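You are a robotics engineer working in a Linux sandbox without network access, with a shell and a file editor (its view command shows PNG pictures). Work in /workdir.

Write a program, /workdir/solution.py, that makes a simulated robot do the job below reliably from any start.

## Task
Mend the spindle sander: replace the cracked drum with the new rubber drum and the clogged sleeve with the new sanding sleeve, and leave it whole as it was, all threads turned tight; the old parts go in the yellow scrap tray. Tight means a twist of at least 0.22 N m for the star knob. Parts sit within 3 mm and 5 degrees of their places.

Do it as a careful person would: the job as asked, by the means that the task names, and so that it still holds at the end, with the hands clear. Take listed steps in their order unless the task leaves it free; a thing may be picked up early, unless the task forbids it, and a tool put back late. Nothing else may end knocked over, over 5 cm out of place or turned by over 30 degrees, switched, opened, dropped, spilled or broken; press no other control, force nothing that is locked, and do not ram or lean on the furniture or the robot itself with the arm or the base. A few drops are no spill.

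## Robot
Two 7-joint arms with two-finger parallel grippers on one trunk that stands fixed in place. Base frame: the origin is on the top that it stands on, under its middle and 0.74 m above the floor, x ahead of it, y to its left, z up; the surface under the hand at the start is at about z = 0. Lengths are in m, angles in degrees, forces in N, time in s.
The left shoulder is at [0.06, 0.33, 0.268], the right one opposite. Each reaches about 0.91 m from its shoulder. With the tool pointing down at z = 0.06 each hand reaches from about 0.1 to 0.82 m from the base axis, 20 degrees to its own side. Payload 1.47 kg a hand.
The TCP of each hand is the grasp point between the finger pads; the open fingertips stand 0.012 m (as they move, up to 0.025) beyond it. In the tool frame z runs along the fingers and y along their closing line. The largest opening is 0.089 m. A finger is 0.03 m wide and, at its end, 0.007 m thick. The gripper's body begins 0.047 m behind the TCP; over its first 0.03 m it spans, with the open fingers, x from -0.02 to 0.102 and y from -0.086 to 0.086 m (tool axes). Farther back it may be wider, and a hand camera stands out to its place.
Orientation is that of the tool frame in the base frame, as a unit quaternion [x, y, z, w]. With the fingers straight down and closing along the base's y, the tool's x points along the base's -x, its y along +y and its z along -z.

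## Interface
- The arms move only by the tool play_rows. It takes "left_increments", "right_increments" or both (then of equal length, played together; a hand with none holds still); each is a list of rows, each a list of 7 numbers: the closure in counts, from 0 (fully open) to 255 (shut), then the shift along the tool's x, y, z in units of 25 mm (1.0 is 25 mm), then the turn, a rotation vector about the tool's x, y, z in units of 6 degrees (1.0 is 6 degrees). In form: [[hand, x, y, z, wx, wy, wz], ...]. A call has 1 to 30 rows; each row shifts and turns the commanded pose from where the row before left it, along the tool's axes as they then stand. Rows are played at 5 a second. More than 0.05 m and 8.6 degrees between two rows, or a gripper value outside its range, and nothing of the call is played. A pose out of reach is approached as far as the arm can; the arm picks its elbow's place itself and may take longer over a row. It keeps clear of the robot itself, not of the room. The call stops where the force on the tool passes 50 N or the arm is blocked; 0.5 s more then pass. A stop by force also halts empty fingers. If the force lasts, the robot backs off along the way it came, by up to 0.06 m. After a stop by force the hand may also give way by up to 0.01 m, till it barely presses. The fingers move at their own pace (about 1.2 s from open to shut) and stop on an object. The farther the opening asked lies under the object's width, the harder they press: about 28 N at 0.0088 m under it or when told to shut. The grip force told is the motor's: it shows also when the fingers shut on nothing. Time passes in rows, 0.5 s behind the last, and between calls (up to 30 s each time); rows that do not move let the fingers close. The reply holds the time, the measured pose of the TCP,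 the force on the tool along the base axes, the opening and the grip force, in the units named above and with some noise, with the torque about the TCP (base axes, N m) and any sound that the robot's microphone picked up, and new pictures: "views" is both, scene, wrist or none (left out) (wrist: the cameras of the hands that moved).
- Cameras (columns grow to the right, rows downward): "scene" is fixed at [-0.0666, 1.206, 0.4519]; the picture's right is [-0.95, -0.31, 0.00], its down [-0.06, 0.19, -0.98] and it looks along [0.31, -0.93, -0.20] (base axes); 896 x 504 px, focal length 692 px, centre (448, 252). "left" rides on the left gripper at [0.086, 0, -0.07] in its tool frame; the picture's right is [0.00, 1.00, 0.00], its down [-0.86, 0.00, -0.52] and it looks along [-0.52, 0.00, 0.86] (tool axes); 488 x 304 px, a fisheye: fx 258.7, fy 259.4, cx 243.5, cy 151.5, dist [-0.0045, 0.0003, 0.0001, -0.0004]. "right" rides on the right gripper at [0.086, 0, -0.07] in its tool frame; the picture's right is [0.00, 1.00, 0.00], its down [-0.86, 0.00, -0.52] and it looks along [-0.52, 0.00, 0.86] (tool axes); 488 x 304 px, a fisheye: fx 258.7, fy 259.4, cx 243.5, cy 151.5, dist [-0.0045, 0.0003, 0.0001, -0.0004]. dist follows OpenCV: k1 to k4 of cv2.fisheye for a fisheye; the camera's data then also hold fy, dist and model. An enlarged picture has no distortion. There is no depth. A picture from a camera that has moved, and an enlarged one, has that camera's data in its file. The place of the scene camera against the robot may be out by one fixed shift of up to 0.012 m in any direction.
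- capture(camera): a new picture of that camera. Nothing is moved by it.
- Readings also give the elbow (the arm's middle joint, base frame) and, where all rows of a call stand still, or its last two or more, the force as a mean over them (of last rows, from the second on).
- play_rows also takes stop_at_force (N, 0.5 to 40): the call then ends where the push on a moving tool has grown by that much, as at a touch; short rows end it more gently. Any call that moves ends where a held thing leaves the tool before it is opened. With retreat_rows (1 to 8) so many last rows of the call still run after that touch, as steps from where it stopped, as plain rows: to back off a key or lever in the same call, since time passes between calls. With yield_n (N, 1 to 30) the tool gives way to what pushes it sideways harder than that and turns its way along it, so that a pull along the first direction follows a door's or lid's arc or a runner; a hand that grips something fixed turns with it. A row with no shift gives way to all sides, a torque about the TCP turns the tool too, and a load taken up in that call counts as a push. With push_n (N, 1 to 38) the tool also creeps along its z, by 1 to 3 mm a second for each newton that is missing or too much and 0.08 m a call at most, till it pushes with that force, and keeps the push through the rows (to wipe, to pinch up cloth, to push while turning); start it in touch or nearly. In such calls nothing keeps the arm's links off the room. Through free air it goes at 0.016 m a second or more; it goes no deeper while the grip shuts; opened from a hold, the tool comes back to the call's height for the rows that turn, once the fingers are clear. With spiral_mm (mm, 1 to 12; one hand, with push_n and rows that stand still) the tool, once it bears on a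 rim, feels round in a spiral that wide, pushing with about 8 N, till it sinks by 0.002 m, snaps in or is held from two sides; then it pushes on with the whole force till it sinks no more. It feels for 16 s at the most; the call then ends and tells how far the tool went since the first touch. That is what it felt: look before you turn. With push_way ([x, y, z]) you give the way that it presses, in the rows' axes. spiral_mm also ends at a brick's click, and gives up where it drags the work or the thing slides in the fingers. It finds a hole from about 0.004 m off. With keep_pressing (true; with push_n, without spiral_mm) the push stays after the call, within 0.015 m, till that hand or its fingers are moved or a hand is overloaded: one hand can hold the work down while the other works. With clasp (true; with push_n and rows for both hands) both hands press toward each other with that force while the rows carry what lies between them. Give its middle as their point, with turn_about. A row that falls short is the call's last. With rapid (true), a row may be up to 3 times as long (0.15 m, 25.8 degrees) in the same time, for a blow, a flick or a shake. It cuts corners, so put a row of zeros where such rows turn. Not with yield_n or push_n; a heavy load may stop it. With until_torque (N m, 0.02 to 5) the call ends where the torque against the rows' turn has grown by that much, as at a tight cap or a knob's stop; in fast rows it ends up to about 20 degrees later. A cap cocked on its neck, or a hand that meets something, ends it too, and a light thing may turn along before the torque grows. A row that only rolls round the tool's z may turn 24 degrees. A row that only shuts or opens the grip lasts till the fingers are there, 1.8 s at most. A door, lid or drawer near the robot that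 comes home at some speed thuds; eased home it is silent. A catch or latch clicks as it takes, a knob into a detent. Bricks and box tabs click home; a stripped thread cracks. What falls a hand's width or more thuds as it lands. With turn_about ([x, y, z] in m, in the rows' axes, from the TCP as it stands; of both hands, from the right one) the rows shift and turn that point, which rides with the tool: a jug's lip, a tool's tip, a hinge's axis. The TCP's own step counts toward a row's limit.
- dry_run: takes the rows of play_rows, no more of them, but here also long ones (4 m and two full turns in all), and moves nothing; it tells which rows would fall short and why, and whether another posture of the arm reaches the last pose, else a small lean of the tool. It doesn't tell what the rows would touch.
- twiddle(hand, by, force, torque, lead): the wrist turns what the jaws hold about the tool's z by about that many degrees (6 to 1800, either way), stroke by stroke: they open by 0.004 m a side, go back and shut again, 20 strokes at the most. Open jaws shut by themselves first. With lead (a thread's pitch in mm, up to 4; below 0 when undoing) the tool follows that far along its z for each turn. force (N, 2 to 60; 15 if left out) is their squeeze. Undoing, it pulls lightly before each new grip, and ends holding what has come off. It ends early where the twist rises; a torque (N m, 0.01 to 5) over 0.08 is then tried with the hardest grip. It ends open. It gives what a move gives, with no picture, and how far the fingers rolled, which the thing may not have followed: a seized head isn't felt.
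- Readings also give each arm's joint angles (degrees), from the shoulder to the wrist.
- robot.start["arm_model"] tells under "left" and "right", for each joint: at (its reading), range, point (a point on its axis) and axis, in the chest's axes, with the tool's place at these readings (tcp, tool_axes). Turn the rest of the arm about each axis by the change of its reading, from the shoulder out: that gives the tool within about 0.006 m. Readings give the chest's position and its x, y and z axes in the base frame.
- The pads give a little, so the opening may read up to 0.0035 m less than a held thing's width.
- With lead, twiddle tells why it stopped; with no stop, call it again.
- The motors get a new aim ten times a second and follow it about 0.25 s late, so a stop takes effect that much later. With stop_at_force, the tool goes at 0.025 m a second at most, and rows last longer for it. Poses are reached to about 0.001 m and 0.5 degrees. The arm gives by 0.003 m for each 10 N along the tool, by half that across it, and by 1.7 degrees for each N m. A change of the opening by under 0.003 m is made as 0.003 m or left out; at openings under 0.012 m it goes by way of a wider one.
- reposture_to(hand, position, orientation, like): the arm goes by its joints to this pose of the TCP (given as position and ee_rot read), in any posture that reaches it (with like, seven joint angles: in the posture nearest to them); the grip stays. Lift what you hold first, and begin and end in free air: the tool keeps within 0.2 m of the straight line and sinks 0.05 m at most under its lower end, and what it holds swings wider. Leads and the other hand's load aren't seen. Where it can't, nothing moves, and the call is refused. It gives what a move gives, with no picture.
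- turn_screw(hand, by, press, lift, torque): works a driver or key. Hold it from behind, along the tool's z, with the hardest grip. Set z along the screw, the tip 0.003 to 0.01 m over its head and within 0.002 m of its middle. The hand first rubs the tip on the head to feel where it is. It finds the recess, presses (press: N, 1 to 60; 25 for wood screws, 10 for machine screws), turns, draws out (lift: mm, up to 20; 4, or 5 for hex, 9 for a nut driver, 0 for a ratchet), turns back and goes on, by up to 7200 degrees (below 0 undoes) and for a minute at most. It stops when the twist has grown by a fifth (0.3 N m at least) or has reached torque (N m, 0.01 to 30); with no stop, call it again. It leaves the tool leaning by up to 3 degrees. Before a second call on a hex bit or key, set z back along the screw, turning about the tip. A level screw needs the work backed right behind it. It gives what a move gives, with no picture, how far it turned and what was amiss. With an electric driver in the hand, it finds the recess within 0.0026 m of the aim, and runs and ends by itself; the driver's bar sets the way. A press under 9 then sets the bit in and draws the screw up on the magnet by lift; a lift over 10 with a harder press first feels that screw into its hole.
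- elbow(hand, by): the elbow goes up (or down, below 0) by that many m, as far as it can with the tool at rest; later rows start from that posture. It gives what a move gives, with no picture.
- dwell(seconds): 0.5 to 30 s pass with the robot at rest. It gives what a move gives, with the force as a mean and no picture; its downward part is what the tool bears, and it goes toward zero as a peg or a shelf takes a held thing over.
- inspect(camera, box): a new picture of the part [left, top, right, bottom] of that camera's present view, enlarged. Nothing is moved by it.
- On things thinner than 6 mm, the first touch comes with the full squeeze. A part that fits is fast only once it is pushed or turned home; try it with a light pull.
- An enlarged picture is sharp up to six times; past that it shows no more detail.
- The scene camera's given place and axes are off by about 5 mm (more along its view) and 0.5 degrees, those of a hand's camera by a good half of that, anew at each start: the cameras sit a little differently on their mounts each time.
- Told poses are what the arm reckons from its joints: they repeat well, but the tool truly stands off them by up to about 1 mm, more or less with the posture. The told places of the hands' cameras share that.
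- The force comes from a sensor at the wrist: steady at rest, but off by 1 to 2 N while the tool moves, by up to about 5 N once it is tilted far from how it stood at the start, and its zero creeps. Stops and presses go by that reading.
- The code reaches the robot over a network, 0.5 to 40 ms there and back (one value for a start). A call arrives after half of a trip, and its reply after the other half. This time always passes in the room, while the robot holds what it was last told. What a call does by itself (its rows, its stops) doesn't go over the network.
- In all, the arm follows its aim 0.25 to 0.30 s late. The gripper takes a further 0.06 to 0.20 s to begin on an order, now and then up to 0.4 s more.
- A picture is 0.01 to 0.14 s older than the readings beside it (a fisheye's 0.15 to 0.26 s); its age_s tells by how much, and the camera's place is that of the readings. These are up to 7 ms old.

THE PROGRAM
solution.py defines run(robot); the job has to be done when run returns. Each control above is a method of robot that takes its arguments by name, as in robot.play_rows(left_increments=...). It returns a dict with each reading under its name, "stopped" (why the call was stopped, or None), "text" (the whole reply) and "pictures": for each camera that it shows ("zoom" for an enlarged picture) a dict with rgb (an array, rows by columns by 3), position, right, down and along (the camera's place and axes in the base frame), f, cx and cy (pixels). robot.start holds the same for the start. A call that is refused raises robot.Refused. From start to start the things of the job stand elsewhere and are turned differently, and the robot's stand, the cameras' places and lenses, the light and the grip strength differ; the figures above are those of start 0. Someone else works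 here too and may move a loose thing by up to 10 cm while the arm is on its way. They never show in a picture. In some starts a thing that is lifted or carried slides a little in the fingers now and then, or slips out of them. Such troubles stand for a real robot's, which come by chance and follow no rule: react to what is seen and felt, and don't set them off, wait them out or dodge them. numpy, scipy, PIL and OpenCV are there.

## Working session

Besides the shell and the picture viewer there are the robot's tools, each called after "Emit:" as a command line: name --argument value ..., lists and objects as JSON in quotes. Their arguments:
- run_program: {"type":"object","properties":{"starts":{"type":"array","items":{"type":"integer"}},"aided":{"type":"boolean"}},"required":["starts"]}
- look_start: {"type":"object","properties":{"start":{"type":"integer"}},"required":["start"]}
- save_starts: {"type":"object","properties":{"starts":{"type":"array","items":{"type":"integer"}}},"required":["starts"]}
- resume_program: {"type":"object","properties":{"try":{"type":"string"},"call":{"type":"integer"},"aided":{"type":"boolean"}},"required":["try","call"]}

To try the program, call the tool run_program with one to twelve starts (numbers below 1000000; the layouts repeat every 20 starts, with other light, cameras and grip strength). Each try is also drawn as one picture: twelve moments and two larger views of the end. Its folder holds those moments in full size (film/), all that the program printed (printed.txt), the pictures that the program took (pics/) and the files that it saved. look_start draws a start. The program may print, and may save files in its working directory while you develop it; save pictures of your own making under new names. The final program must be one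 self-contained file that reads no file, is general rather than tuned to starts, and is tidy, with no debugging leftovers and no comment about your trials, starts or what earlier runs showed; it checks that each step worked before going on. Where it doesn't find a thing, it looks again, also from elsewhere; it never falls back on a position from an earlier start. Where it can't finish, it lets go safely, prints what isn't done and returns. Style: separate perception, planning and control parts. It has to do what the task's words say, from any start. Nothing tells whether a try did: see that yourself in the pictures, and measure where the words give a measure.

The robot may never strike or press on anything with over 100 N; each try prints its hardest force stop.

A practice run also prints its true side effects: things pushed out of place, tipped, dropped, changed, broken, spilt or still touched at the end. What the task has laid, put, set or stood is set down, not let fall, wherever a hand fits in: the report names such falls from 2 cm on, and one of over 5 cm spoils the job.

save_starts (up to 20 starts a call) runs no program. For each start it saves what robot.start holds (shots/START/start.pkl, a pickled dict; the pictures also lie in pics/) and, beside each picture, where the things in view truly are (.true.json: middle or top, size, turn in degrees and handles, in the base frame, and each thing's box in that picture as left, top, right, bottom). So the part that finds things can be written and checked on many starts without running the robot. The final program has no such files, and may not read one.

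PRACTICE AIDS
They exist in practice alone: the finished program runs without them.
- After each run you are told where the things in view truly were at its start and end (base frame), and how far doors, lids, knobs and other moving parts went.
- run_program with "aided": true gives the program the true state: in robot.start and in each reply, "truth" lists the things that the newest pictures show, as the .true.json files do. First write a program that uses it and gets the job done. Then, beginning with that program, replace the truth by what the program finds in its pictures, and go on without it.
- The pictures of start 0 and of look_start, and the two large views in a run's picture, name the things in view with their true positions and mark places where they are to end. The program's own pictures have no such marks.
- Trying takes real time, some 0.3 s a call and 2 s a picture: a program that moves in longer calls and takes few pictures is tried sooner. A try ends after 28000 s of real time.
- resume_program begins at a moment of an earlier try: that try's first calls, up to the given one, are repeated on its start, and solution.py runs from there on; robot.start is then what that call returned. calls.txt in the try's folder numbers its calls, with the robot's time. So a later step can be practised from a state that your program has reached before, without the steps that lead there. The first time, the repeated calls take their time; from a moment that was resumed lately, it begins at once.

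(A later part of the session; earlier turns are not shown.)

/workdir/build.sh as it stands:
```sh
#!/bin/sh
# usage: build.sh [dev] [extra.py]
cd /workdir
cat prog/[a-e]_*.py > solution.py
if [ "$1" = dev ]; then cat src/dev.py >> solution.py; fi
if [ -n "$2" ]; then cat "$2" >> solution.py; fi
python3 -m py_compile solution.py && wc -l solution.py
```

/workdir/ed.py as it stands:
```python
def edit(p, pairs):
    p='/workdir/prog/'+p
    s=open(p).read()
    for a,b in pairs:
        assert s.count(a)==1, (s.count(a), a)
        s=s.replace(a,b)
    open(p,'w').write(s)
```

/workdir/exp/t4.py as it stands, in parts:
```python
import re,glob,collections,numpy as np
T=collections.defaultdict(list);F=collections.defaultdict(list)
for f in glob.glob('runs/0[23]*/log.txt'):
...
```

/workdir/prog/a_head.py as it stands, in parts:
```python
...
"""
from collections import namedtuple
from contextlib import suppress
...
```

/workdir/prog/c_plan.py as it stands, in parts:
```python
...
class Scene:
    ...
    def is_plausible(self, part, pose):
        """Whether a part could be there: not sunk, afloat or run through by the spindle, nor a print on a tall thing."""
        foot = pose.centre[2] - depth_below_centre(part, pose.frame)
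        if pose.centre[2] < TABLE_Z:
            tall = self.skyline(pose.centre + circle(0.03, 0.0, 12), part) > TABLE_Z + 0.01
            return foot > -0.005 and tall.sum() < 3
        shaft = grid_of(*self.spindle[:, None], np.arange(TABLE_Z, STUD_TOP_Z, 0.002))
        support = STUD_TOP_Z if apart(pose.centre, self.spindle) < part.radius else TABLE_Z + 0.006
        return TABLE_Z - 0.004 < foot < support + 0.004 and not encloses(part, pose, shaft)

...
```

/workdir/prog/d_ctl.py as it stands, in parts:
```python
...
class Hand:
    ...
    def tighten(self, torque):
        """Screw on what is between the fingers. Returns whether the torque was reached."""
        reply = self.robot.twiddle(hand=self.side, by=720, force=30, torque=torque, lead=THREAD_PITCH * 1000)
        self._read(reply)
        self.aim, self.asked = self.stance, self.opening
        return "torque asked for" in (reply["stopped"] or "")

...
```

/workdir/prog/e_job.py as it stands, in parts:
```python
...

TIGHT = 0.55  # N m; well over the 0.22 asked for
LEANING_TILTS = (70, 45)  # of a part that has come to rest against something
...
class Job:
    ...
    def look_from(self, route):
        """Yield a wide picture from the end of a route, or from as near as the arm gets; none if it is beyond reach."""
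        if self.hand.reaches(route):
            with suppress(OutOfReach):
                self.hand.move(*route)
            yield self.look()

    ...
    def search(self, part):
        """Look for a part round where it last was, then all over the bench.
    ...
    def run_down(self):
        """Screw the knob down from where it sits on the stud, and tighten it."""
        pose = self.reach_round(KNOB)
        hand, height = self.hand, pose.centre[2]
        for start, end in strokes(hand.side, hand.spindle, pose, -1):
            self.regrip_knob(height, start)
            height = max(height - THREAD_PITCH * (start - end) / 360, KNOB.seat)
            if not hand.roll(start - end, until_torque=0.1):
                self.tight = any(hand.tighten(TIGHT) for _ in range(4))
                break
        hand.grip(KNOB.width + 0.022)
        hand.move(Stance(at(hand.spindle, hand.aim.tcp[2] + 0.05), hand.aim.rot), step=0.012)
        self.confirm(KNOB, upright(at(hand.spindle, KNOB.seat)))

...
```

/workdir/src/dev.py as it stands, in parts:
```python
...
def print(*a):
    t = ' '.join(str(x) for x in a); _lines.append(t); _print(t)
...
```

```bash
cd /workdir && cat prog/b_see.py
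```

```text
# ======================================================================================
# Perception
# ======================================================================================

LIKELY = 0.45  # the match from which a place is worth an enlarged picture
SURE, CLEAR = 0.55, 0.75  # from which a part counts as seen: where it was expected, and anywhere else
FAINT, BOLD = 0.5, 6.0  # strengths of an edge, in units of the picture's grain

Sighting = namedtuple("Sighting", "quality pose")


class View:
    """A picture of a hand camera, placed by the hand's pose and the camera's mount error."""

    def __init__(self, picture, tcp, rot, opening, mount):
        self.picture, self.tcp, self.rot, self.opening = picture, tcp, rot, opening
        self.rgb = np.asarray(picture["rgb"], np.float32)
        self.focal = np.array([picture["f"], picture.get("fy", picture["f"])])
        self.middle = np.array([picture["cx"], picture["cy"]])
        self.blur = 0.8 if "dist" in picture else 1.5  # of its sharpest edges, in pixels
        self.free = np.ones(self.rgb.shape[:2], np.float32)
        self.remount(mount)
        self.cover(self._fingers())

    def remount(self, mount):
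        """Apply a mount error: a shift and a small turn, both in the camera's own axes."""
        u, _, v = np.linalg.svd(np.array([self.picture[key] for key in ("right", "down", "along")]))
        self.eye = self.tcp + (CAMERA_AXES @ CAMERA_PLACE + mount[:3]) @ (u @ v)
        self.axes = Rotation.from_rotvec(mount[3:]).as_matrix() @ u @ v

    def project(self, points):
        local = (points - self.eye) @ self.axes.T
        if "dist" in self.picture:
            off = np.hypot(local[..., 0], local[..., 1]) + 1e-9
            angle = np.arctan2(off, local[..., 2])
            scale = angle * np.polyval([*self.picture["dist"][::-1], 1.0], angle ** 2) / off
        else:
            scale = 1 / np.maximum(local[..., 2], 1e-4)
        return self.middle + self.focal * local[..., :2] * scale[..., None]

    def onto_level(self, pixels, z):
        """Where pixels of an enlarged picture meet a level plane."""
        rays = np.column_stack([(pixels - self.middle) / self.focal, np.ones(len(pixels))]) @ self.axes
        return self.eye + rays * ((z - self.eye[2]) / rays[:, 2])[:, None]

    def sample(self, image, points):
        """The image's values at the points; zero where they are out of the picture or behind a finger."""
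        image = np.asarray(image, np.float32)
        return read_pixels(image * (self.free if image.ndim == 2 else self.free[..., None]), self.project(points))

    def shows(self, points):
        return read_pixels(self.free, self.project(points)) > 0.99

    def cover(self, bodies, nearer_than=np.inf):
        """Disregard the pixels that show the given convex bodies, each a set of points."""
        self._edges = {}
        for body in bodies:
            ahead = body[(body - self.eye) @ self.axes[2] > 0.005]
            if len(ahead) and np.linalg.norm(body.mean(0) - self.eye) < nearer_than:
                corners = np.clip(self.project(ahead), -9000, 9000).astype(np.int32)
                cv2.fillConvexPoly(self.free, cv2.convexHull(corners), 0.0)

    def _fingers(self):
        gap, tip = self.opening / 2, fingertip(self.opening)
        for side in (1, -1):
            pad = grid_of([-0.016, 0.016], [side * (gap - 0.0012), side * (gap + 0.013)], [tip, -0.03])
            knuckle = grid_of([-0.02, 0.02], [side * (gap + 0.006), side * (gap + 0.04)], [tip - 0.04, -0.06])
            yield from (self.tcp + self.rot.apply(block) for block in (pad, knuckle))

    def edges(self, blur):
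        """Per pixel: the tensor of the colour steps there, in units of the grain, and whether the pixel counts."""
        if blur not in self._edges:
            soft = cv2.GaussianBlur(np.sqrt(self.rgb + 4), (0, 0), blur)
            across, down = (cv2.Sobel(soft, -1, *order) * blur * 0.31 for order in ((1, 0), (0, 1)))
            tensor = np.dstack([(a * b).sum(-1) for a, b in ((across, across), (across, down), (down, down))])
            grain = np.sqrt(np.percentile(tensor[..., 0] + tensor[..., 2], 25)) + 0.03
            self._edges[blur] = np.dstack([tensor / np.float32(grain) ** 2, self.free])
        return self._edges[blur]

    def tones(self):
        """Per pixel: the log ratios red to green and green to blue, and the brightness."""
        soft = cv2.GaussianBlur(self.rgb, (0, 0), 0.8) + 4
        return np.log(soft[..., 0] / soft[..., 1]), np.log(soft[..., 1] / soft[..., 2]), soft[..., 1]

    def coloured(self, colour):
        """The mask of the pixels that have the named colour."""
        redness, warmth, light = self.tones()
        neutral = redness + warmth < 0.3
        return {
            "red": redness > 0.5,
            "yellow": (warmth > 0.52) & (redness < 0.42) & (light > 35),
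            "black": (redness < 0.4) & ((light < 42) | (neutral & (light < 95))),
            "grey": ((redness < 0.2) & (warmth < 0.5) & (light < 150)) | (light < 40),
            "steel": (redness + warmth < 0.4) & (light > 50),
            "tan": (warmth > 0.13) & (warmth < 0.52) & (redness < 0.3) & (light > 45),
            "table": neutral & (light > 60),
        }[colour]


def read_pixels(image, pixels):
    """Interpolated values of an image at any array of pixels; zero outside the image."""
    flat = np.clip(pixels.reshape(-1, 2), -9, 9000).astype(np.float32)
    padded = np.concatenate([flat, np.zeros((1024 - len(flat) % 1024, 2), np.float32)]).reshape(-1, 1024, 2)
    values = cv2.remap(image, padded, None, cv2.INTER_LINEAR)
    return values.reshape(-1, *image.shape[2:])[:len(flat)].reshape(*pixels.shape[:-1], *image.shape[2:])


def circle(radius, height, count):
    angle = (np.arange(count) + 0.5) * 2 * np.pi / count
    radius = radius(angle) if callable(radius) else radius
    return np.column_stack([radius * np.cos(angle), radius * np.sin(angle), np.full(count, height)])


def hull(part, pose, spare=0.0):
    """Points that span a part."""
    rims = [circle(radius + spare, height, 16)
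            for radius, low, high in part.barrels for height in (low - spare, high + spare)]
    return pose.centre + np.vstack(rims) @ pose.frame.T


def lobe_radius(angle):
    """The star knob's head seen from above, with a lobe's tip at angle zero."""
    return 0.01915 + 0.0024 * np.cos(6 * angle)


def outline(part, eyes, density):
    """Edge points of a part, their directions and their weights, for eyes in the part's frame.

    Hidden points have no weight, and rims that are seen edge-on share theirs, as they fall on one line.
    """
    loops = [circle(radius, height, int(density * (0.4 + 27 * radius))) for radius, height in part.rims]
    if part.lobed:
        loops += [circle(lobe_radius, height, 2 * density) for height in (0.0123, -0.0001)]
    points = [np.broadcast_to(loop, (len(eyes), *loop.shape)) for loop in loops]
    ways = [np.roll(loop, -1, 1) - np.roll(loop, 1, 1) for loop in points]
    for radius, low, high in part.barrels:
        girth = circle(lobe_radius if part.lobed and radius == part.radius else radius, 0.0, 60)
        sideways = (eyes[:, :1] * girth[:, 1] - eyes[:, 1:2] * girth[:, 0]) / (apart(eyes[:, None], girth) + 1e-9)
        heights, step = np.linspace(low, high, int(density * (high - low) / 0.18) + 3, retstep=True)
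        for flank in (sideways.argmin(1), sideways.argmax(1)):
            points.append(girth[flank, None] + heights[1:-1, None] * UP)
            ways.append(np.broadcast_to(UP * 2 * step, points[-1].shape))
    points, ways = np.concatenate(points, 1), np.concatenate(ways, 1)
    sights = eyes[:, None] - points
    openness = np.maximum(4 * np.abs(sights[..., 2]) / np.linalg.norm(sights, axis=-1), ways[..., 2] > 0)
    return points, ways, np.clip(openness, 0.35, 1) * ~hidden(part, points, sights)


def hidden(part, points, sights):
    """Whether the sight lines from the points pass through the part itself."""
    nearest = -(points[..., :2] * sights[..., :2]).sum(-1) / ((sights[..., :2] ** 2).sum(-1) + 1e-12)
    climb = np.where(np.abs(sights[..., 2]) < 1e-9, 1e-9, sights[..., 2])
    result = np.zeros(points.shape[:-1], bool)
    for radius, low, high in part.barrels:
        radius = radius - (0.0025 if part.lobed else 0.0008)
        a, b = (low + 0.0008 - points[..., 2]) / climb, (high - 0.0008 - points[..., 2]) / climb
        first, last = np.maximum(np.minimum(a, b), 0), np.maximum(a, b)
        inmost = points[..., :2] + sights[..., :2] * np.clip(nearest, first, np.maximum(first, last))[..., None]
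        result |= (last > first) & ((inmost ** 2).sum(-1) < radius ** 2)
    return result


def match(view, part, centres, frames, blur, strength, density=36):
    """For each pose, the share of the part's outline that lies on edges; one of the given strength counts half."""
    points, ways, showing = outline(part, np.linalg.solve(frames, (view.eye - centres)[..., None])[..., 0], density)
    turned = frames.transpose(0, 2, 1)
    points = points @ turned + centres[:, None]
    pixels = view.project(points)
    along = view.project(points + 0.1 * ways @ turned) - pixels
    length = np.linalg.norm(along, axis=-1) + 1e-9
    x, y = along[..., 0] / length, along[..., 1] / length
    xx, xy, yy, free = np.moveaxis(read_pixels(view.edges(blur), pixels), -1, 0)
    lengthwise = np.maximum(xx * x ** 2 + 2 * xy * x * y + yy * y ** 2, 0)
    step = np.maximum(np.sqrt(np.maximum(xx + yy - lengthwise, 0)) - 2 * np.sqrt(lengthwise), 0)
    weight = length * showing * free
    return (weight * step / (step + strength)).sum(1) / np.maximum(weight.sum(1), 0.7 * (length * showing).sum(1))


def match_of(view, part, pose, strength=FAINT):
    return match(view, part, pose.centre[None], pose.frame[None], view.blur, strength)[0]


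def climb_to_best(score, size, rounds=12):
    """The best trial of an evolving population that starts as standard normal numbers.

    score(trials, spread) rates the trials; spread tells how far the good ones still lie apart.
    """
    random = np.random.default_rng(0)
    trials, spread = random.standard_normal((300 * size, size)), 1.0
    for _ in range(rounds):
        scores = np.where(np.abs(trials).max(1) < 3.5, score(trials, spread), -1.0)
        order = np.argsort(-scores)[:24]
        elite = trials[order]
        scatter = elite - elite.mean(0)
        spread = np.sqrt((scatter ** 2).mean())
        parents = elite[(random.random(176) ** 2 * len(elite)).astype(int)]
        steps = random.standard_normal((176, len(elite))) @ scatter * 0.8 / np.sqrt(len(elite))
        trials = np.vstack([elite, parents + steps])
    return elite[0], scores[order[0]]


def refine(view, part, pose, shifts, turns=(), strength=BOLD):
    """Fit a part's pose to a picture, free along the shifts and about the turns (rotation vectors).

    Their lengths tell how far off the given pose may be.
    """
    shifts, turns = np.reshape(shifts, (-1, 3)), np.radians(np.reshape(turns, (-1, 3)))
    pixels_off = view.focal[0] * np.linalg.norm(shifts, axis=1).max() / np.linalg.norm(pose.centre - view.eye)

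    def poses(trials):
        frames = Rotation.from_rotvec(trials[:, len(shifts):] @ turns).as_matrix() @ pose.frame
        return pose.centre + trials[:, :len(shifts)] @ shifts, frames

    def score(trials, spread):
        blur = view.blur * 2 ** int(np.clip(np.log2(spread * pixels_off / view.blur / 2 + 1e-9), 0, 2))
        return match(view, part, *poses(trials), blur, strength)

    centres, frames = poses(climb_to_best(score, len(shifts) + len(turns))[0][None])
    return Pose(centres[0], frames[0])


def colour_share(view, part, pose):
    """The share of the part's surface, as the camera sees it, that has the part's colour."""
    radius, low, high = part.barrels[-1]
    skin = np.vstack([circle(radius - 0.002 * part.lobed, z, 36) for z in np.linspace(low, high, 8)[1:-1]])
    outward, areas = skin * [1, 1, 0] / radius, np.full(len(skin), 2 * (high - low) / len(skin))
    if not part.hollow:
        faces = np.vstack([circle(k * radius, z, 18) for z in (low, high) for k in (0.55, 0.77)])
        skin, outward = np.vstack([skin, faces]), np.vstack([outward, np.repeat([-UP, UP], 36, axis=0)])
        areas = np.r_[areas, np.full(len(faces), radius / 36)]
    points = pose.centre + skin @ pose.frame.T
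    sights = view.eye - points
    facing = ((outward @ pose.frame.T) * sights).sum(1) / np.linalg.norm(sights, axis=1)
    weights = areas * facing * (facing > 0.25) * view.shows(points)
    return np.average(view.sample(view.coloured(part.colour), points), weights=weights) if weights.any() else 1.0


def likeness(view, part, pose):
    """The part's match in a pose, lessened if too little there has its colour."""
    return match_of(view, part, pose) * min(colour_share(view, part, pose) / 0.65, 1.0)


def refine_resting(view, part, pose, off):
    """Fit a part that rests on a level surface and may be about `off` from the given place."""
    axis = pose.frame[:, 2]
    if abs(axis[2]) >= 0.98:
        turns = [8 * UP] if part.lobed else []
    elif part.lobed:
        turns = [8 * UP, 15 * axis, 3 * np.cross(UP, axis)]
    elif abs(axis[2]) <= 0.05:
        turns = [8 * UP]
    else:
        return refine_leaning(view, part, pose)
    return refine(view, part, pose, off * np.eye(3)[:2], turns, FAINT)


def refine_leaning(view, part, pose):
    """Fit a part that leans on something, free in every way."""
    return refine(view, part, pose, 0.003 * np.eye(3), 8 * pose.frame.T[:3 if part.lobed else 2], 2 * FAINT)


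def refine_on_spindle(view, part, pose, calibrated):
    """Fit a part that is on the spindle, at about the given height."""
    play = 0.0004 if calibrated else 0.003
    return refine(view, part, pose, np.diag([play, play, 0.002]), [20 * UP] if part.lobed else [])


def refine_held(view, part, pose):
    """Fit a part between the pads: it can slide along them and swivel, but not leave their middle.

    Returns its pose and match.
    """
    x, y, z = view.rot.as_matrix().T
    loss = max(0.0, 1 - view.opening / part.width) if part.soft else 0.0
    squash = np.eye(3) - loss * np.outer(y, y) + 0.2 * loss * np.outer(x, x)
    start = Pose(pose.centre, squash @ pose.frame)
    roll = [2 * pose.frame[:, 2]] if part.lobed else []
    fitted = refine(view, part, start, [0.0015 * x, 0.0004 * y], roll)
    slid = refine(view, part, start, [0.005 * x, 0.005 * z, 0.0004 * y], [6 * y] + roll)
    gain = match_of(view, part, slid, BOLD) - match_of(view, part, fitted, BOLD)
    if gain > 0.06 or np.linalg.norm(fitted.centre - pose.centre) > 0.002:
        fitted = slid
    u, _, v = np.linalg.svd(fitted.frame)
    return Pose(fitted.centre, u @ v), match_of(view, part, fitted)


def tilted_frames(part, tilts):
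    """The different ways in which a part can be turned about the vertical, at each of the tilts."""
    angles = []
    for tilt in tilts:
        period = 360 if tilt % 180 else 60 if part.lobed else 15
        angles += [(yaw, tilt, 30) for yaw in range(0, period, 15)]
    return Rotation.from_euler("ZYZ", angles, degrees=True).as_matrix()


def on_bare_surface(view, part, pose):
    """Whether the surface that the part would rest on shows round it. A printed picture fails this."""
    floor = pose.centre[2] - depth_below_centre(part, pose.frame)
    if floor < TRAY_FLOOR_Z / 2:
        surface = bench_mask(view)
    else:
        surface = view.coloured("yellow" if floor < TRAY_RIM_Z else "table")
    ring = at(pose.centre, floor) + circle(np.hypot(part.radius, part.half) + 0.006, 0.0, 12)
    return view.sample(surface, ring).sum() >= 2.5


def rough_poses(view, part, supports, tilts):
    """Distinct poses that suit a wide picture, best first, with the part's lowest point level with a support."""
    window = int(view.focal[0] * 2 * part.radius / np.linalg.norm(supports - view.eye, axis=1).min(initial=1.0)) + 1
    share = cv2.blur(view.coloured(part.colour).astype(np.float32), (window, window))
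    supports = supports[view.sample(share, supports + part.half * UP) > 0.05]
    found, blur = [], 1.6 if window > 40 else 0.8
    for frame in tilted_frames(part, tilts):
        for first in range(0, len(supports), 4000):
            centres = supports[first:first + 4000] + depth_below_centre(part, frame) * UP
            scores = match(view, part, centres, np.broadcast_to(frame, (len(centres), 3, 3)), blur, FAINT, 18)
            found += [(scores[i], Pose(centres[i], frame)) for i in np.argsort(-scores)[:25]]
    distinct = []
    for _, pose in sorted(found, key=lambda item: -item[0]):
        if len(distinct) < 10 and not any(np.linalg.norm(pose.centre - other.centre) < 0.012 and
                                          abs(pose.frame[:, 2] @ other.frame[:, 2]) > 0.8 for other in distinct):
            distinct.append(pose)
    return distinct


def best_of(sightings):
    return max(sightings, key=lambda sighting: sighting.quality, default=Sighting(0.0, None))


def best_few(view, part, poses):
    """Those of the poses that are worth a closer look."""
    rated = sorted(((likeness(view, part, pose), pose) for pose in poses), key=lambda item: -item[0])
    return [pose for quality, pose in rated[:3] if quality > LIKELY]


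def suggest_resting(view, part, supports, tilt):
    """The likeliest poses of a part that rests on one of the supports at a tilt."""
    fits = [refine_resting(view, part, pose, 0.002) for pose in rough_poses(view, part, supports, [tilt])]
    return best_few(view, part, [pose for pose in fits if on_bare_surface(view, part, pose)])


def suggest_on_spindle(view, part, spindle):
    """The likeliest pose of a part that is on the spindle, at its seat or above."""
    supports = grid_of(spindle[:1], spindle[1:], np.arange(part.seat - part.half, STUD_TOP_Z + 0.002, 0.002))
    return rough_poses(view, part, supports, [0])[:1]


def suggest_perched(view, part, spindle):
    """The likeliest poses of a part that has been caught askew by the spindle or by what is on it."""
    offsets = np.arange(-0.024, 0.025, 0.004)
    supports = at(spindle, 0.0) + grid_of(offsets, offsets, [TABLE_Z + 0.004, 0.152, 0.164, 0.176])
    poses = rough_poses(view, part, supports, range(0, 91, 15))
    return best_few(view, part, [refine_leaning(view, part, pose) for pose in poses[:4]])


def level_grid(step, z):
    """Points of a level plane over the work area, as an array of x by y by 3."""
    xs, ys = (np.arange(low, high, step) for low, high in WORK_AREA)
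    return grid_of(xs, ys, [z]).reshape(len(xs), len(ys), 3)


def find_ring(views):
    """The middle of the red ring on the sander's grey table, or None."""
    step = 0.003
    points = level_grid(step, TABLE_Z)
    radius = np.hypot(*np.mgrid[-24:25, -24:25]) * step

    def share(layer, inner, outer):
        band = ((radius >= inner) & (radius < outer)).astype(np.float32)
        return cv2.filter2D(layer, -1, band / band.sum(), borderType=cv2.BORDER_CONSTANT)

    votes = np.zeros(points.shape[:2])
    for view in views:
        red, grey = (view.sample(view.coloured(colour), points) for colour in ("red", "table"))
        vote = (share(red, 0.027, 0.04) - share(red, 0, 0.016)) * share(grey, 0.047, 0.07)
        votes += np.where(vote > 0.2, vote, 0)
    best = np.unravel_index(votes.argmax(), votes.shape)
    return points[best][:2] if votes[best] > 0.4 else None


def ring_edge(view, middle):
    """Pixels on the outer edge of the red ring, in an enlarged picture."""
    radii = RING_RADIUS + np.arange(-0.012, 0.012, 0.0001)
    spokes = at(middle, TABLE_Z) + circle(1.0, 0.0, 120)[:, None] * radii[:, None]
    soft = cv2.GaussianBlur(view.rgb, (0, 0), 1.0)
    tint, red = view.sample(soft[..., 0] - soft[..., 1], spokes), view.sample(view.coloured("red"), spokes)
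    grey = view.sample(view.coloured("table"), spokes)
    fall = np.maximum(-np.gradient(tint, axis=1), 0) ** 2
    pixels = []
    for k, j in enumerate((tint[:, :-8] - tint[:, 8:]).argmax(1) + 4):
        if 15 <= j < len(radii) - 15 and red[k, j - 15] > 0.9 and grey[k, j + 15] > 0.9:
            near = slice(j - 10, j + 11)
            pixels.append(np.average(view.project(spokes[k, near]), 0, fall[k, near] + 1e-9))
    return np.reshape(pixels, (-1, 2))


def ring_middle(view, guess):
    """The ring's middle from one enlarged picture, or None if too little of it shows."""
    edge = ring_edge(view, guess)
    if len(edge) < 45:
        return None
    points = view.onto_level(edge, TABLE_Z)
    return least_squares(lambda middle: (apart(points, middle) - RING_RADIUS) / 0.0003, guess, x_scale=1e-3,
                         loss="soft_l1").x


def calibrate_on_ring(views, middle):
    """From pictures of the ring with the hand turned, find the camera's mount error and the ring's middle.

    Returns None if the ring hardly shows, or if its edge does not come out round.
    """
    edges = [ring_edge(view, middle) for view in views]
    if min(len(edge) for edge in edges) < 35:
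        return None
    usual = np.array([0.0025, 0.0025, 0.005] + [np.radians(0.3)] * 3)

    def misses(guess):
        for view in views:
            view.remount(guess[:6])
        return np.concatenate([apart(view.onto_level(edge, TABLE_Z), guess[6:]) - RING_RADIUS
                               for view, edge in zip(views, edges)])

    fit = least_squares(lambda guess: np.r_[misses(guess) / 0.001, guess[:6] / usual], np.r_[np.zeros(6), middle],
                        x_scale=1e-3, loss="soft_l1")
    return (fit.x[:6], fit.x[6:]) if np.median(np.abs(misses(fit.x))) < 0.0005 else None


def fit_box(views, colour, z, guess, off, turn):
    """Fit a level rectangle of one colour at height z. Returns it and its match."""
    along = np.linspace(-0.85, 0.85, 12)
    sides = [(np.array(normal), np.abs(normal[::-1])) for normal in ((1, 0), (-1, 0), (0, 1), (0, -1))]
    inside, outside = (np.array([(normal + k * way) * guess.half + normal * sign * gap for normal, way in sides
                                 for k in along for gap in (0.002, 0.006, 0.014)]) for sign in (-1, 1))
    masks = [view.coloured(colour).astype(np.float32) for view in views]

    def score(trials, _):
        angle = np.radians(guess.yaw + turn * trials[:, 2:])
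        centres, total = guess.centre + off * trials[:, :2], 0.0
        for band, sign in ((inside, 1), (outside, -1)):
            x = centres[:, :1] + np.cos(angle) * band[:, 0] - np.sin(angle) * band[:, 1]
            y = centres[:, 1:] + np.sin(angle) * band[:, 0] + np.cos(angle) * band[:, 1]
            points = np.stack([x, y, np.full_like(x, z)], -1)
            for view, mask in zip(views, masks):
                total = total + sign * view.sample(mask, points).mean(1)
        return total

    best, quality = climb_to_best(score, 3)
    return Box(guess.centre + off * best[:2], guess.yaw + turn * best[2], guess.half), quality


def find_table(views, spindle):
    return fit_box(views, "table", TABLE_Z, Box(spindle, 0.0, TABLE_HALF), 0.008, 50.0)[0]


def find_tray(views):
    """The rim of the yellow tray, or None."""
    step = 0.004
    points = level_grid(step, TRAY_RIM_Z)
    yellow = sum(view.sample(view.coloured("yellow"), points) for view in views)
    share = cv2.blur(yellow, (int(0.13 / step),) * 2)
    best = np.unravel_index(share.argmax(), share.shape)
    if share[best] < 0.4:
        return None
    tray, quality = fit_box(views, "yellow", TRAY_RIM_Z, Box(points[best][:2], 0.0, TRAY_HALF), 0.015, 50.0)
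    return tray if quality > 0.4 else None


def bench_mask(view):
    """The pixels that show the bare brown bench."""
    redness, warmth, light = view.tones()
    brown = (redness > 0.1) & (redness < 0.4) & (warmth > 0.12) & (warmth < 0.48) & (light > 25)
    if brown.mean() < 0.03:
        return np.zeros(brown.shape, np.float32)
    usual = [np.median(layer[brown]) for layer in (redness, warmth, light)]
    bench = (np.abs(redness - usual[0]) < 0.1) & (np.abs(warmth - usual[1]) < 0.13) & (light > 0.3 * usual[2])
    return cv2.erode(cv2.medianBlur(bench.astype(np.uint8), 3), np.ones((3, 3), np.uint8)).astype(np.float32)


class Relief:
    """How high things may stand over each place: whatever is seen in front of bare bench is free."""

    STEP, LEVELS = 0.01, np.arange(0.0, 0.31, 0.02)

    def __init__(self):
        self.points = level_grid(self.STEP, 0.0)
        self.heights = np.full(self.points.shape[:2], self.LEVELS[-1], np.float32)

    def carve(self, view):
        mask = bench_mask(view)
        for z in self.LEVELS[self.LEVELS < view.eye[2] - 0.03]:
            free = view.sample(mask, self.points + z * UP) > 0.9
            self.heights[free] = np.minimum(self.heights[free], z)

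    def height(self, points):
        cells = np.rint((points[..., :2] - self.points[0, 0, :2]) / self.STEP).astype(int)
        cells = np.clip(cells, 0, np.array(self.heights.shape) - 1)
        return self.heights[cells[..., 0], cells[..., 1]]
```

```bash
cd /workdir && cat > solution.py <<'E'
def run(robot):
    for t in (0.7, 0.9, 1.2, 1.6, 2.2):
        r = robot.twiddle(hand='right', by=720, force=30, torque=t, lead=1.25)
        print(t, r['stopped'], r.get('heard'), r.get('fingers rolled'), r.get('strokes'), r['right_joint angles'][6])
E
grep -n "twiddle" runs/038_start137/calls.txt
```

```text
377:377 627.0 s twiddle
```

Emit:
resume_program --try "038_start137" --call 377 --aided true

```text
start 137: the program ran to its end; ended at 763 s after 5 calls; force stops 0; side effects: none; picture: runs/039_start137/film.png
truly, at the start (base frame, m): new rubber drum middle [0.166, 0.236, 0.03], turned 98.0 degrees; new sanding sleeve middle [0.304, 0.265, 0.03], turned -27.0 degrees; clamp washer middle [0.215, 0.03, 0.17], turned -90.0 degrees; star knob middle [0.215, 0.03, 0.189], turned -90.0 degrees; clogged sleeve middle [0.215, 0.03, 0.134], turned -90.0 degrees; yellow scrap tray top [0.22, -0.225, 0.004], turned -90.0 degrees; leaflet middle [0.453, -0.298, 0.133], turned -89.0 degrees
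truly, at the end (base frame, m): new rubber drum middle [0.215, 0.03, 0.134], turned 43.0 degrees; new sanding sleeve middle [0.214, 0.029, 0.134], turned -78.0 degrees; clamp washer middle [0.215, 0.031, 0.17], turned -90.0 degrees; star knob middle [0.215, 0.03, 0.189], turned 88.0 degrees; cracked drum middle [0.241, -0.258, 0.034], turned -135.0 degrees; clogged sleeve middle [0.252, -0.178, 0.034], turned -118.0 degrees; yellow scrap tray top [0.22, -0.225, 0.004], turned -90.0 degrees; spindle sander middle [0.22, 0.03, 0.093], turned -90.0 degrees; yellow scrap tray middle [0.22, -0.225, 0.018], turned -90.0 degrees; leaflet middle [0.453, -0.298, 0.133], turned -89.0 degrees
0.7 the twist at the wrist rose to the torque asked for None 9.0 2 144.4
0.9 the twist at the wrist rose to the torque asked for None 0.0 2 -22.6
1.2 it turns too hard, or the strokes slip, at about 0.92 N m None 328.0 4 39.6
1.6 it turns too hard, or the strokes slip, at about 1.28 N m None 237.0 4 98.4
2.2 it turns too hard, or the strokes slip, at about 1.21 N m None 151.0 4 100.6
```

```bash
cd /workdir && python3 - <<'E'
from ed import edit
edit('e_job.py', [("TIGHT = 0.55  # N m; well over the 0.22 asked for", "TIGHTEN_TO, TIGHT = 0.55, 0.35  # N m: the twist aimed at and the least that counts, both well over the 0.22 asked for"),
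 ("any(hand.tighten(TIGHT) for _ in range(4))", "any(hand.tighten(TIGHTEN_TO) >= TIGHT for _ in range(4))"),
 ('''"""Yield a wide picture from the end of a route, or from as near as the arm gets; none if it is beyond reach."""''',
  '''"""Yield a wide picture from a route's end, or from as near as the arm gets; none if it is beyond reach."""''')])
edit('d_ctl.py', [('''"""Screw on what is between the fingers. Returns whether the torque was reached."""''',
 '''"""Screw on what is between the fingers. Returns the torque at which that ended, or zero if it ran freely."""'''),
 ('''        return "torque asked for" in (reply["stopped"] or "")''',
  '''        why = reply["stopped"] or ""
        slip = re.search(r"at about ([\\d.]+) N m", why)
        return torque if "torque asked for" in why else float(slip[1]) if slip else 0.0''')])
edit('a_head.py', [("from collections import namedtuple", "import re\nfrom collections import namedtuple")])
edit('c_plan.py', [('''"""Whether a part could be there: not sunk, afloat or run through by the spindle, nor a print on a tall thing."""''',
 '''"""Whether a part could be there: not sunk, afloat, run through by the spindle or printed on a tall thing."""''')])
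E
awk 'length>120{print FILENAME": "FNR": "length}' prog/*.py; ./build.sh dev; grep -n "TIGHT\|re\.search" solution.py
```

```text
1960 solution.py
1230:        slip = re.search(r"at about ([\d.]+) N m", why)
1308:TIGHTEN_TO, TIGHT = 0.55, 0.35  # N m: the twist aimed at and the least that counts, both well over the 0.22 asked for
1756:                self.tight = any(hand.tighten(TIGHTEN_TO) >= TIGHT for _ in range(4))
```

```bash
cd /workdir && cat inj.sh && cat src/inj*.py 2>/dev/null | head -80; ./inj.sh "{'carries':[0,1,2,3,4,5,6,7],'count':2,'times':1,'frac':(0.1,0.9),'zone':15,'steps':5}"
```

```text
#!/bin/sh
# inj.sh "{'carries': [..], 'count': n}"
cd /workdir
python3 - "$1" <<'P'
import sys
open('/workdir/exp/_inj.py','w').write(open('/workdir/exp/inject.py').read().replace('__PLAN__', sys.argv[1]))
P
./build.sh dev exp/_inj.py
2016 solution.py
```

Emit:
run_program --starts '[140,141,142,143,144,145,146,147]' --aided true

```text
start 140: the program ran to its end; ended at 395 s after 270 calls; force stops 0; side effects: none; picture: runs/040_start140/film.png
truly, at the start (base frame, m): new rubber drum middle [0.224, 0.23, 0.03], turned -46.0 degrees; new sanding sleeve middle [0.341, 0.321, 0.03], turned -59.0 degrees; clamp washer middle [0.265, 0.03, 0.17], turned -90.0 degrees; star knob middle [0.265, 0.03, 0.189], turned -90.0 degrees; clogged sleeve middle [0.265, 0.03, 0.134], turned -90.0 degrees; yellow scrap tray top [0.27, -0.225, 0.004], turned -90.0 degrees; leaflet middle [0.53, -0.147, 0.133], turned -103.0 degrees; spindle sander middle [0.27, 0.03, 0.093], turned -90.0 degrees
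truly, at the end (base frame, m): new rubber drum middle [0.224, 0.23, 0.03], turned -46.0 degrees; new sanding sleeve middle [0.341, 0.321, 0.03], turned -59.0 degrees; clamp washer middle [0.305, 0.086, 0.106], turned -90.0 degrees; star knob middle [0.284, -0.058, 0.113], turned -8.0 degrees; cracked drum middle [0.302, -0.274, 0.034], turned -112.0 degrees; clogged sleeve middle [0.29, -0.193, 0.034], turned -120.0 degrees; yellow scrap tray top [0.27, -0.225, 0.004], turned -90.0 degrees; yellow scrap tray middle [0.27, -0.225, 0.018], turned -90.0 degrees; leaflet middle [0.53, -0.147, 0.133], turned -103.0 degrees; spindle sander middle [0.27, 0.03, 0.093], turned -90.0 degrees
INJECT [('new rubber drum', 0, [0.37]), ('new sanding sleeve', 0, [0.63])]
END 0

start 141: the program ran to its end; ended at 384 s after 259 calls; force stops 0; side effects: none; picture: runs/040_start141/film.png
truly, at the start (base frame, m): new rubber drum middle [0.197, 0.162, 0.03], turned 147.0 degrees; new sanding sleeve middle [0.341, 0.257, 0.03], turned -122.0 degrees; clamp washer middle [0.265, -0.07, 0.17], turned -90.0 degrees; star knob middle [0.265, -0.07, 0.189], turned -90.0 degrees; clogged sleeve middle [0.265, -0.07, 0.134], turned -90.0 degrees; yellow scrap tray top [0.27, -0.325, 0.004], turned -90.0 degrees; spindle sander middle [0.27, -0.07, 0.093], turned -90.0 degrees; leaflet middle [0.596, -0.217, 0.133], turned -91.0 degrees
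truly, at the end (base frame, m): new rubber drum middle [0.197, 0.162, 0.03], turned 147.0 degrees; new sanding sleeve middle [0.341, 0.257, 0.03], turned -122.0 degrees; clamp washer middle [0.266, -0.155, 0.106], turned -102.0 degrees; star knob middle [0.306, -0.014, 0.113], turned -8.0 degrees; cracked drum middle [0.303, -0.375, 0.034], turned -152.0 degrees; clogged sleeve middle [0.291, -0.297, 0.034], turned -130.0 degrees; yellow scrap tray top [0.27, -0.325, 0.004], turned -90.0 degrees; yellow scrap tray middle [0.27, -0.325, 0.018], turned -90.0 degrees; spindle sander middle [0.27, -0.07, 0.093], turned -90.0 degrees; leaflet middle [0.596, -0.217, 0.133], turned -91.0 degrees
INJECT [('star knob', 1, [0.35]), ('clamp washer', 1, [0.27])]
END 0

start 142: the program ran to its end; ended at 769 s after 528 calls; force stops 0; side effects: none; picture: runs/040_start142/film.png
truly, at the start (base frame, m): new rubber drum middle [0.42, 0.014, 0.03], turned 163.0 degrees; new sanding sleeve middle [0.184, 0.211, 0.03], turned -57.0 degrees; clamp washer middle [0.265, -0.07, 0.17], turned -90.0 degrees; star knob middle [0.265, -0.07, 0.189], turned -90.0 degrees; clogged sleeve middle [0.265, -0.07, 0.134], turned -90.0 degrees; yellow scrap tray top [0.27, -0.325, 0.004], turned -90.0 degrees; spindle sander middle [0.27, -0.07, 0.093], turned -90.0 degrees
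truly, at the end (base frame, m): new rubber drum middle [0.42, 0.014, 0.03], turned 163.0 degrees; new sanding sleeve middle [0.184, 0.211, 0.03], turned -57.0 degrees; clamp washer middle [0.205, 0.016, 0.106], turned -76.0 degrees; star knob middle [0.267, -0.161, 0.113], turned -18.0 degrees; cracked drum middle [0.297, -0.292, 0.034], turned -132.0 degrees; clogged sleeve middle [0.305, -0.372, 0.034], turned -108.0 degrees; yellow scrap tray top [0.27, -0.325, 0.004], turned -90.0 degrees; yellow scrap tray middle [0.27, -0.325, 0.018], turned -90.0 degrees; spindle sander middle [0.27, -0.07, 0.093], turned -90.0 degrees; leaflet middle [0.537, -0.365, 0.133], turned -90.0 degrees
INJECT [('clogged sleeve', 0, [0.89]), ('new sanding sleeve', 0, [0.46])]
Trying again: INJECTED drop of clogged sleeve
Backing out: the clogged sleeve has left the fingers
Trying again: the right hand was stopped on its way down (stopped in row 8 (right hand): the force on the tool changed by as much as was asked; the commanded pose now lies on the row's line, as far along as the tool got)
Trying again: the fingers did not get down round the clogged sleeve (stopped in row 9 (right hand): the force on the tool changed by as much as was asked; the commanded pose now lies on the row's line, as far along as the tool got)
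END 0

start 143: the program ran to its end; ended at 432 s after 273 calls; force stops 0; side effects: none; picture: runs/040_start143/film.png
truly, at the start (base frame, m): new rubber drum middle [0.374, 0.276, 0.03], turned 75.0 degrees; new sanding sleeve middle [0.191, 0.287, 0.03], turned -52.0 degrees; clamp washer middle [0.215, 0.08, 0.17], turned -90.0 degrees; star knob middle [0.215, 0.08, 0.189], turned -90.0 degrees; clogged sleeve middle [0.215, 0.08, 0.134], turned -90.0 degrees; yellow scrap tray top [0.22, -0.175, 0.004], turned -90.0 degrees; oil can middle [0.58, 0.521, 0.093], turned -70.0 degrees; spindle sander middle [0.22, 0.08, 0.093], turned -90.0 degrees
truly, at the end (base frame, m): new rubber drum middle [0.375, 0.277, 0.03], turned 76.0 degrees; new sanding sleeve middle [0.191, 0.287, 0.03], turned -52.0 degrees; clamp washer middle [0.279, 0.022, 0.106], turned -71.0 degrees; star knob middle [0.4, 0.206, 0.016], turned 96.0 degrees; cracked drum middle [0.254, -0.22, 0.034], turned -130.0 degrees; clogged sleeve middle [0.241, -0.142, 0.034], turned -144.0 degrees; yellow scrap tray top [0.22, -0.175, 0.004], turned -90.0 degrees; yellow scrap tray middle [0.22, -0.175, 0.018], turned -90.0 degrees; leaflet middle [0.461, -0.233, 0.133], turned -99.0 degrees; spindle sander middle [0.22, 0.08, 0.093], turned -90.0 degrees
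INJECT [('clamp washer', 1, [0.29]), ('star knob', 0, [0.32])]
Trying again: INJECTED drop of star knob
Backing out: the star knob has left the fingers
END 0

start 144: the program ran to its end; ended at 499 s after 317 calls; force stops 0; side effects: none; picture: runs/040_start144/film.png
truly, at the start (base frame, m): new rubber drum middle [0.447, 0.276, 0.03], turned 65.0 degrees; new sanding sleeve middle [0.32, 0.392, 0.03], turned 124.0 degrees; clamp washer middle [0.265, 0.13, 0.17], turned -90.0 degrees; star knob middle [0.265, 0.13, 0.189], turned -90.0 degrees; clogged sleeve middle [0.265, 0.13, 0.134], turned -90.0 degrees; yellow scrap tray top [0.27, -0.125, 0.004], turned -90.0 degrees; leaflet middle [0.604, -0.04, 0.133], turned -92.0 degrees; spindle sander middle [0.27, 0.13, 0.093], turned -90.0 degrees; yellow scrap tray middle [0.27, -0.125, 0.018], turned -90.0 degrees; oil can middle [0.63, 0.571, 0.093], turned -70.0 degrees
truly, at the end (base frame, m): new rubber drum middle [0.447, 0.276, 0.03], turned 65.0 degrees; new sanding sleeve middle [0.32, 0.392, 0.03], turned 124.0 degrees; clamp washer middle [0.402, 0.052, 0.006], turned 161.0 degrees; star knob middle [0.452, -0.034, 0.02], turned -75.0 degrees; cracked drum middle [0.238, -0.108, 0.034], turned -105.0 degrees; clogged sleeve middle [0.294, -0.154, 0.034], turned -119.0 degrees; yellow scrap tray top [0.27, -0.125, 0.004], turned -90.0 degrees; yellow scrap tray middle [0.27, -0.125, 0.018], turned -90.0 degrees; spindle sander middle [0.27, 0.13, 0.093], turned -90.0 degrees; leaflet middle [0.604, -0.04, 0.133], turned -92.0 degrees
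INJECT [('clamp washer', 0, [0.44]), ('star knob', 0, [0.49])]
Trying again: INJECTED drop of star knob
Backing out: the star knob has left the fingers
Trying again: INJECTED drop of clamp washer
Backing out: the clamp washer has left the fingers
END 0

start 145: the program ran to its end; ended at 592 s after 425 calls; force stops 0; side effects: none; picture: runs/040_start145/film.png
truly, at the start (base frame, m): new rubber drum middle [0.292, 0.209, 0.03], turned -128.0 degrees; new sanding sleeve middle [0.182, 0.276, 0.03], turned 88.0 degrees; clamp washer middle [0.265, 0.03, 0.17], turned -90.0 degrees; star knob middle [0.265, 0.03, 0.189], turned -90.0 degrees; clogged sleeve middle [0.265, 0.03, 0.134], turned -90.0 degrees; yellow scrap tray top [0.27, -0.225, 0.004], turned -90.0 degrees; leaflet middle [0.545, -0.123, 0.133], turned -101.0 degrees; spindle sander middle [0.27, 0.03, 0.093], turned -90.0 degrees
truly, at the end (base frame, m): new rubber drum middle [0.292, 0.209, 0.03], turned -128.0 degrees; new sanding sleeve middle [0.182, 0.276, 0.03], turned 88.0 degrees; clamp washer middle [0.309, 0.087, 0.106], turned -91.0 degrees; star knob middle [0.33, -0.057, 0.113], turned -14.0 degrees; cracked drum middle [0.307, -0.173, 0.034], turned 92.0 degrees; clogged sleeve middle [0.292, -0.253, 0.034], turned -132.0 degrees; yellow scrap tray top [0.27, -0.225, 0.004], turned -90.0 degrees; yellow scrap tray middle [0.27, -0.225, 0.018], turned -90.0 degrees; spindle sander middle [0.27, 0.03, 0.093], turned -90.0 degrees; leaflet middle [0.545, -0.123, 0.133], turned -101.0 degrees
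INJECT [('star knob', 1, [0.37]), ('cracked drum', 0, [0.44])]
Trying again: INJECTED drop of cracked drum
Backing out: the cracked drum has left the fingers
END 0

start 146: the program ran to its end; ended at 354 s after 226 calls; force stops 0; side effects: none; picture: runs/040_start146/film.png
truly, at the start (base frame, m): new rubber drum middle [0.159, 0.204, 0.03], turned -138.0 degrees; new sanding sleeve middle [0.257, 0.128, 0.03], turned 165.0 degrees; clamp washer middle [0.265, -0.07, 0.17], turned -90.0 degrees; star knob middle [0.265, -0.07, 0.189], turned -90.0 degrees; clogged sleeve middle [0.265, -0.07, 0.134], turned -90.0 degrees; yellow scrap tray top [0.27, -0.325, 0.004], turned -90.0 degrees; spindle sander middle [0.27, -0.07, 0.093], turned -90.0 degrees
truly, at the end (base frame, m): new rubber drum middle [0.159, 0.204, 0.03], turned -138.0 degrees; new sanding sleeve middle [0.257, 0.128, 0.03], turned 165.0 degrees; clamp washer middle [0.306, -0.011, 0.106], turned -90.0 degrees; star knob middle [0.327, -0.156, 0.113], turned -27.0 degrees; cracked drum middle [0.305, -0.373, 0.034], turned -148.0 degrees; clogged sleeve middle [0.292, -0.293, 0.034], turned -132.0 degrees; yellow scrap tray top [0.27, -0.325, 0.004], turned -90.0 degrees; yellow scrap tray middle [0.27, -0.325, 0.018], turned -90.0 degrees; leaflet middle [0.575, -0.244, 0.133], turned -85.0 degrees; spindle sander middle [0.27, -0.07, 0.093], turned -90.0 degrees
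INJECT [('new rubber drum', 0, [0.21]), ('star knob', 1, [0.4])]
END 0

start 147: the program ran to its end; ended at 410 s after 275 calls; force stops 0; side effects: none; picture: runs/040_start147/film.png
truly, at the start (base frame, m): new rubber drum middle [0.257, 0.127, 0.03], turned -147.0 degrees; new sanding sleeve middle [0.328, 0.238, 0.03], turned -1.0 degrees; clamp washer middle [0.265, -0.07, 0.17], turned -90.0 degrees; star knob middle [0.265, -0.07, 0.189], turned -90.0 degrees; clogged sleeve middle [0.265, -0.07, 0.134], turned -90.0 degrees; yellow scrap tray top [0.27, -0.325, 0.004], turned -90.0 degrees; leaflet middle [0.531, -0.176, 0.133], turned -98.0 degrees; spindle sander middle [0.27, -0.07, 0.093], turned -90.0 degrees
truly, at the end (base frame, m): new rubber drum middle [0.257, 0.127, 0.03], turned -147.0 degrees; new sanding sleeve middle [0.328, 0.238, 0.03], turned -1.0 degrees; clamp washer middle [0.299, 0.074, 0.006], turned -21.0 degrees; star knob middle [0.327, -0.156, 0.113], turned -27.0 degrees; cracked drum middle [0.306, -0.375, 0.034], turned -152.0 degrees; clogged sleeve middle [0.292, -0.295, 0.034], turned -133.0 degrees; yellow scrap tray top [0.27, -0.325, 0.004], turned -90.0 degrees; yellow scrap tray middle [0.27, -0.325, 0.018], turned -90.0 degrees; leaflet middle [0.531, -0.176, 0.133], turned -98.0 degrees; spindle sander middle [0.27, -0.07, 0.093], turned -90.0 degrees
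INJECT [('clamp washer', 0, [0.79]), ('new rubber drum', 0, [0.85])]
Trying again: INJECTED drop of clamp washer
Backing out: the clamp washer has left the fingers
END 0
```

```bash
cd /workdir && cat exp/inject.py; ./inj.sh "{'carries':[0,1,2,3,4,5,6,7],'count':2,'times':1,'frac':(0.1,0.9),'zone':15,'steps':10}"
```

```text
# ---- fault injection (development only)
import zlib as _z, os as _os
_PLAN = __PLAN__
def _run(robot):
    seed = _z.crc32(np.ascontiguousarray(robot.start['pictures']['scene']['rgb']).tobytes())
    rng = np.random.default_rng(seed)
    carries = [(KNOB, 0), (WASHER, 0), (OLD_SLEEVE, 0), (OLD_DRUM, 0), (NEW_DRUM, 0), (NEW_SLEEVE, 0), (WASHER, 1), (KNOB, 1)]
    picks = rng.choice(_PLAN['carries'], _PLAN['count'], replace=False)
    todo = {carries[i]: list(rng.uniform(*_PLAN.get('frac', (0.1, 0.9)), _PLAN.get('times', 1))) for i in picks}
    print('INJECT', [(p.name, k, np.round(f, 2).tolist()) for (p, k), f in todo.items()])
    plain = Job.travel
    def travel(self, goal):
        hand = self.hand
        if hand.held:
            key = (hand.held.part, int(NEW_SLEEVE in self.scene.poses and self.scene.on_spindle(self.scene.poses[NEW_SLEEVE]) and hand.held.part in (KNOB, WASHER)))
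            if todo.get(key) and tilt_of(hand.held.part, out_of_tool(hand.held.pose, hand.stance)) < 25:
                frac = todo[key].pop()
                if _PLAN.get('zone'):
                    sc = self.scene
                    for _ in range(300):
                        spot = sc.table.centre + rng.uniform(-1, 1, 2) * (TABLE_HALF + 0.06)
                        if within(sc.table, spot, 0.024) or within(sc.tray, spot, 0.02) or any(apart(spot, p.centre) < 0.05 for p in sc.poses.values()): continue
                        st = stance_over(hand.held, downward(easy_yaw(hand.side, spot) + rng.uniform(-100, 100), lean_of(hand.aim.rot) + rng.uniform(-1, 1) * _PLAN['zone']), spot, 0.11)
                        if sc.ranked(hand.side, [(st, 0.06, 0)]) and self.first_in_reach([st]): break
                    plain(self, st)
                    asked = hand.asked; hand.grip(hand.opening + 0.012); hand.grip(asked)
                    raise Trouble('INJECTED drop of %s' % key[0].name)
                hand.aim = hand.stance
                rows = hand._rows(self.route(goal), 0.03, 8)
                k = int(np.clip(frac * len(rows), 1, min(len(rows) - 1, 26)))
                asked = hand.asked; hand.asked = hand.opening + 0.012
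                opened = hand._row()[0]
                rows = rows[:k] + [[opened] + r[1:] for r in rows[k:k + 3]]
                hand._play(rows)
                hand.aim = hand.stance
                hand.grip(asked)
                raise Trouble('INJECTED drop of %s' % key[0].name)
        return plain(self, goal)
    Job.travel = travel
    plain_search = Job.search
    def search(self, part):
        pose = plain_search(self, part); t = robot.truth.get(part.name)
        _log('   FOUND #%d %s %s tilt %.0f true %s' % (robot.n, part.name, pose.centre.round(3), tilt_of(part, pose), t and (t['centre'], t['tilt'])))
        return pose
    Job.search = search
    job = Job(robot)
    steps = job.steps()[:_PLAN.get('steps', 99)]
    try:
        while steps:
            steps[0][1]()
            _log("Done: " + steps.pop(0)[0])
    except job.setbacks as trouble:
        print("Giving up:", trouble)
        print("Not done:", "; ".join(name for name, _ in steps))
    print('END', [p.name for p in todo for p in p[:1]] and len(steps))
2016 solution.py
```

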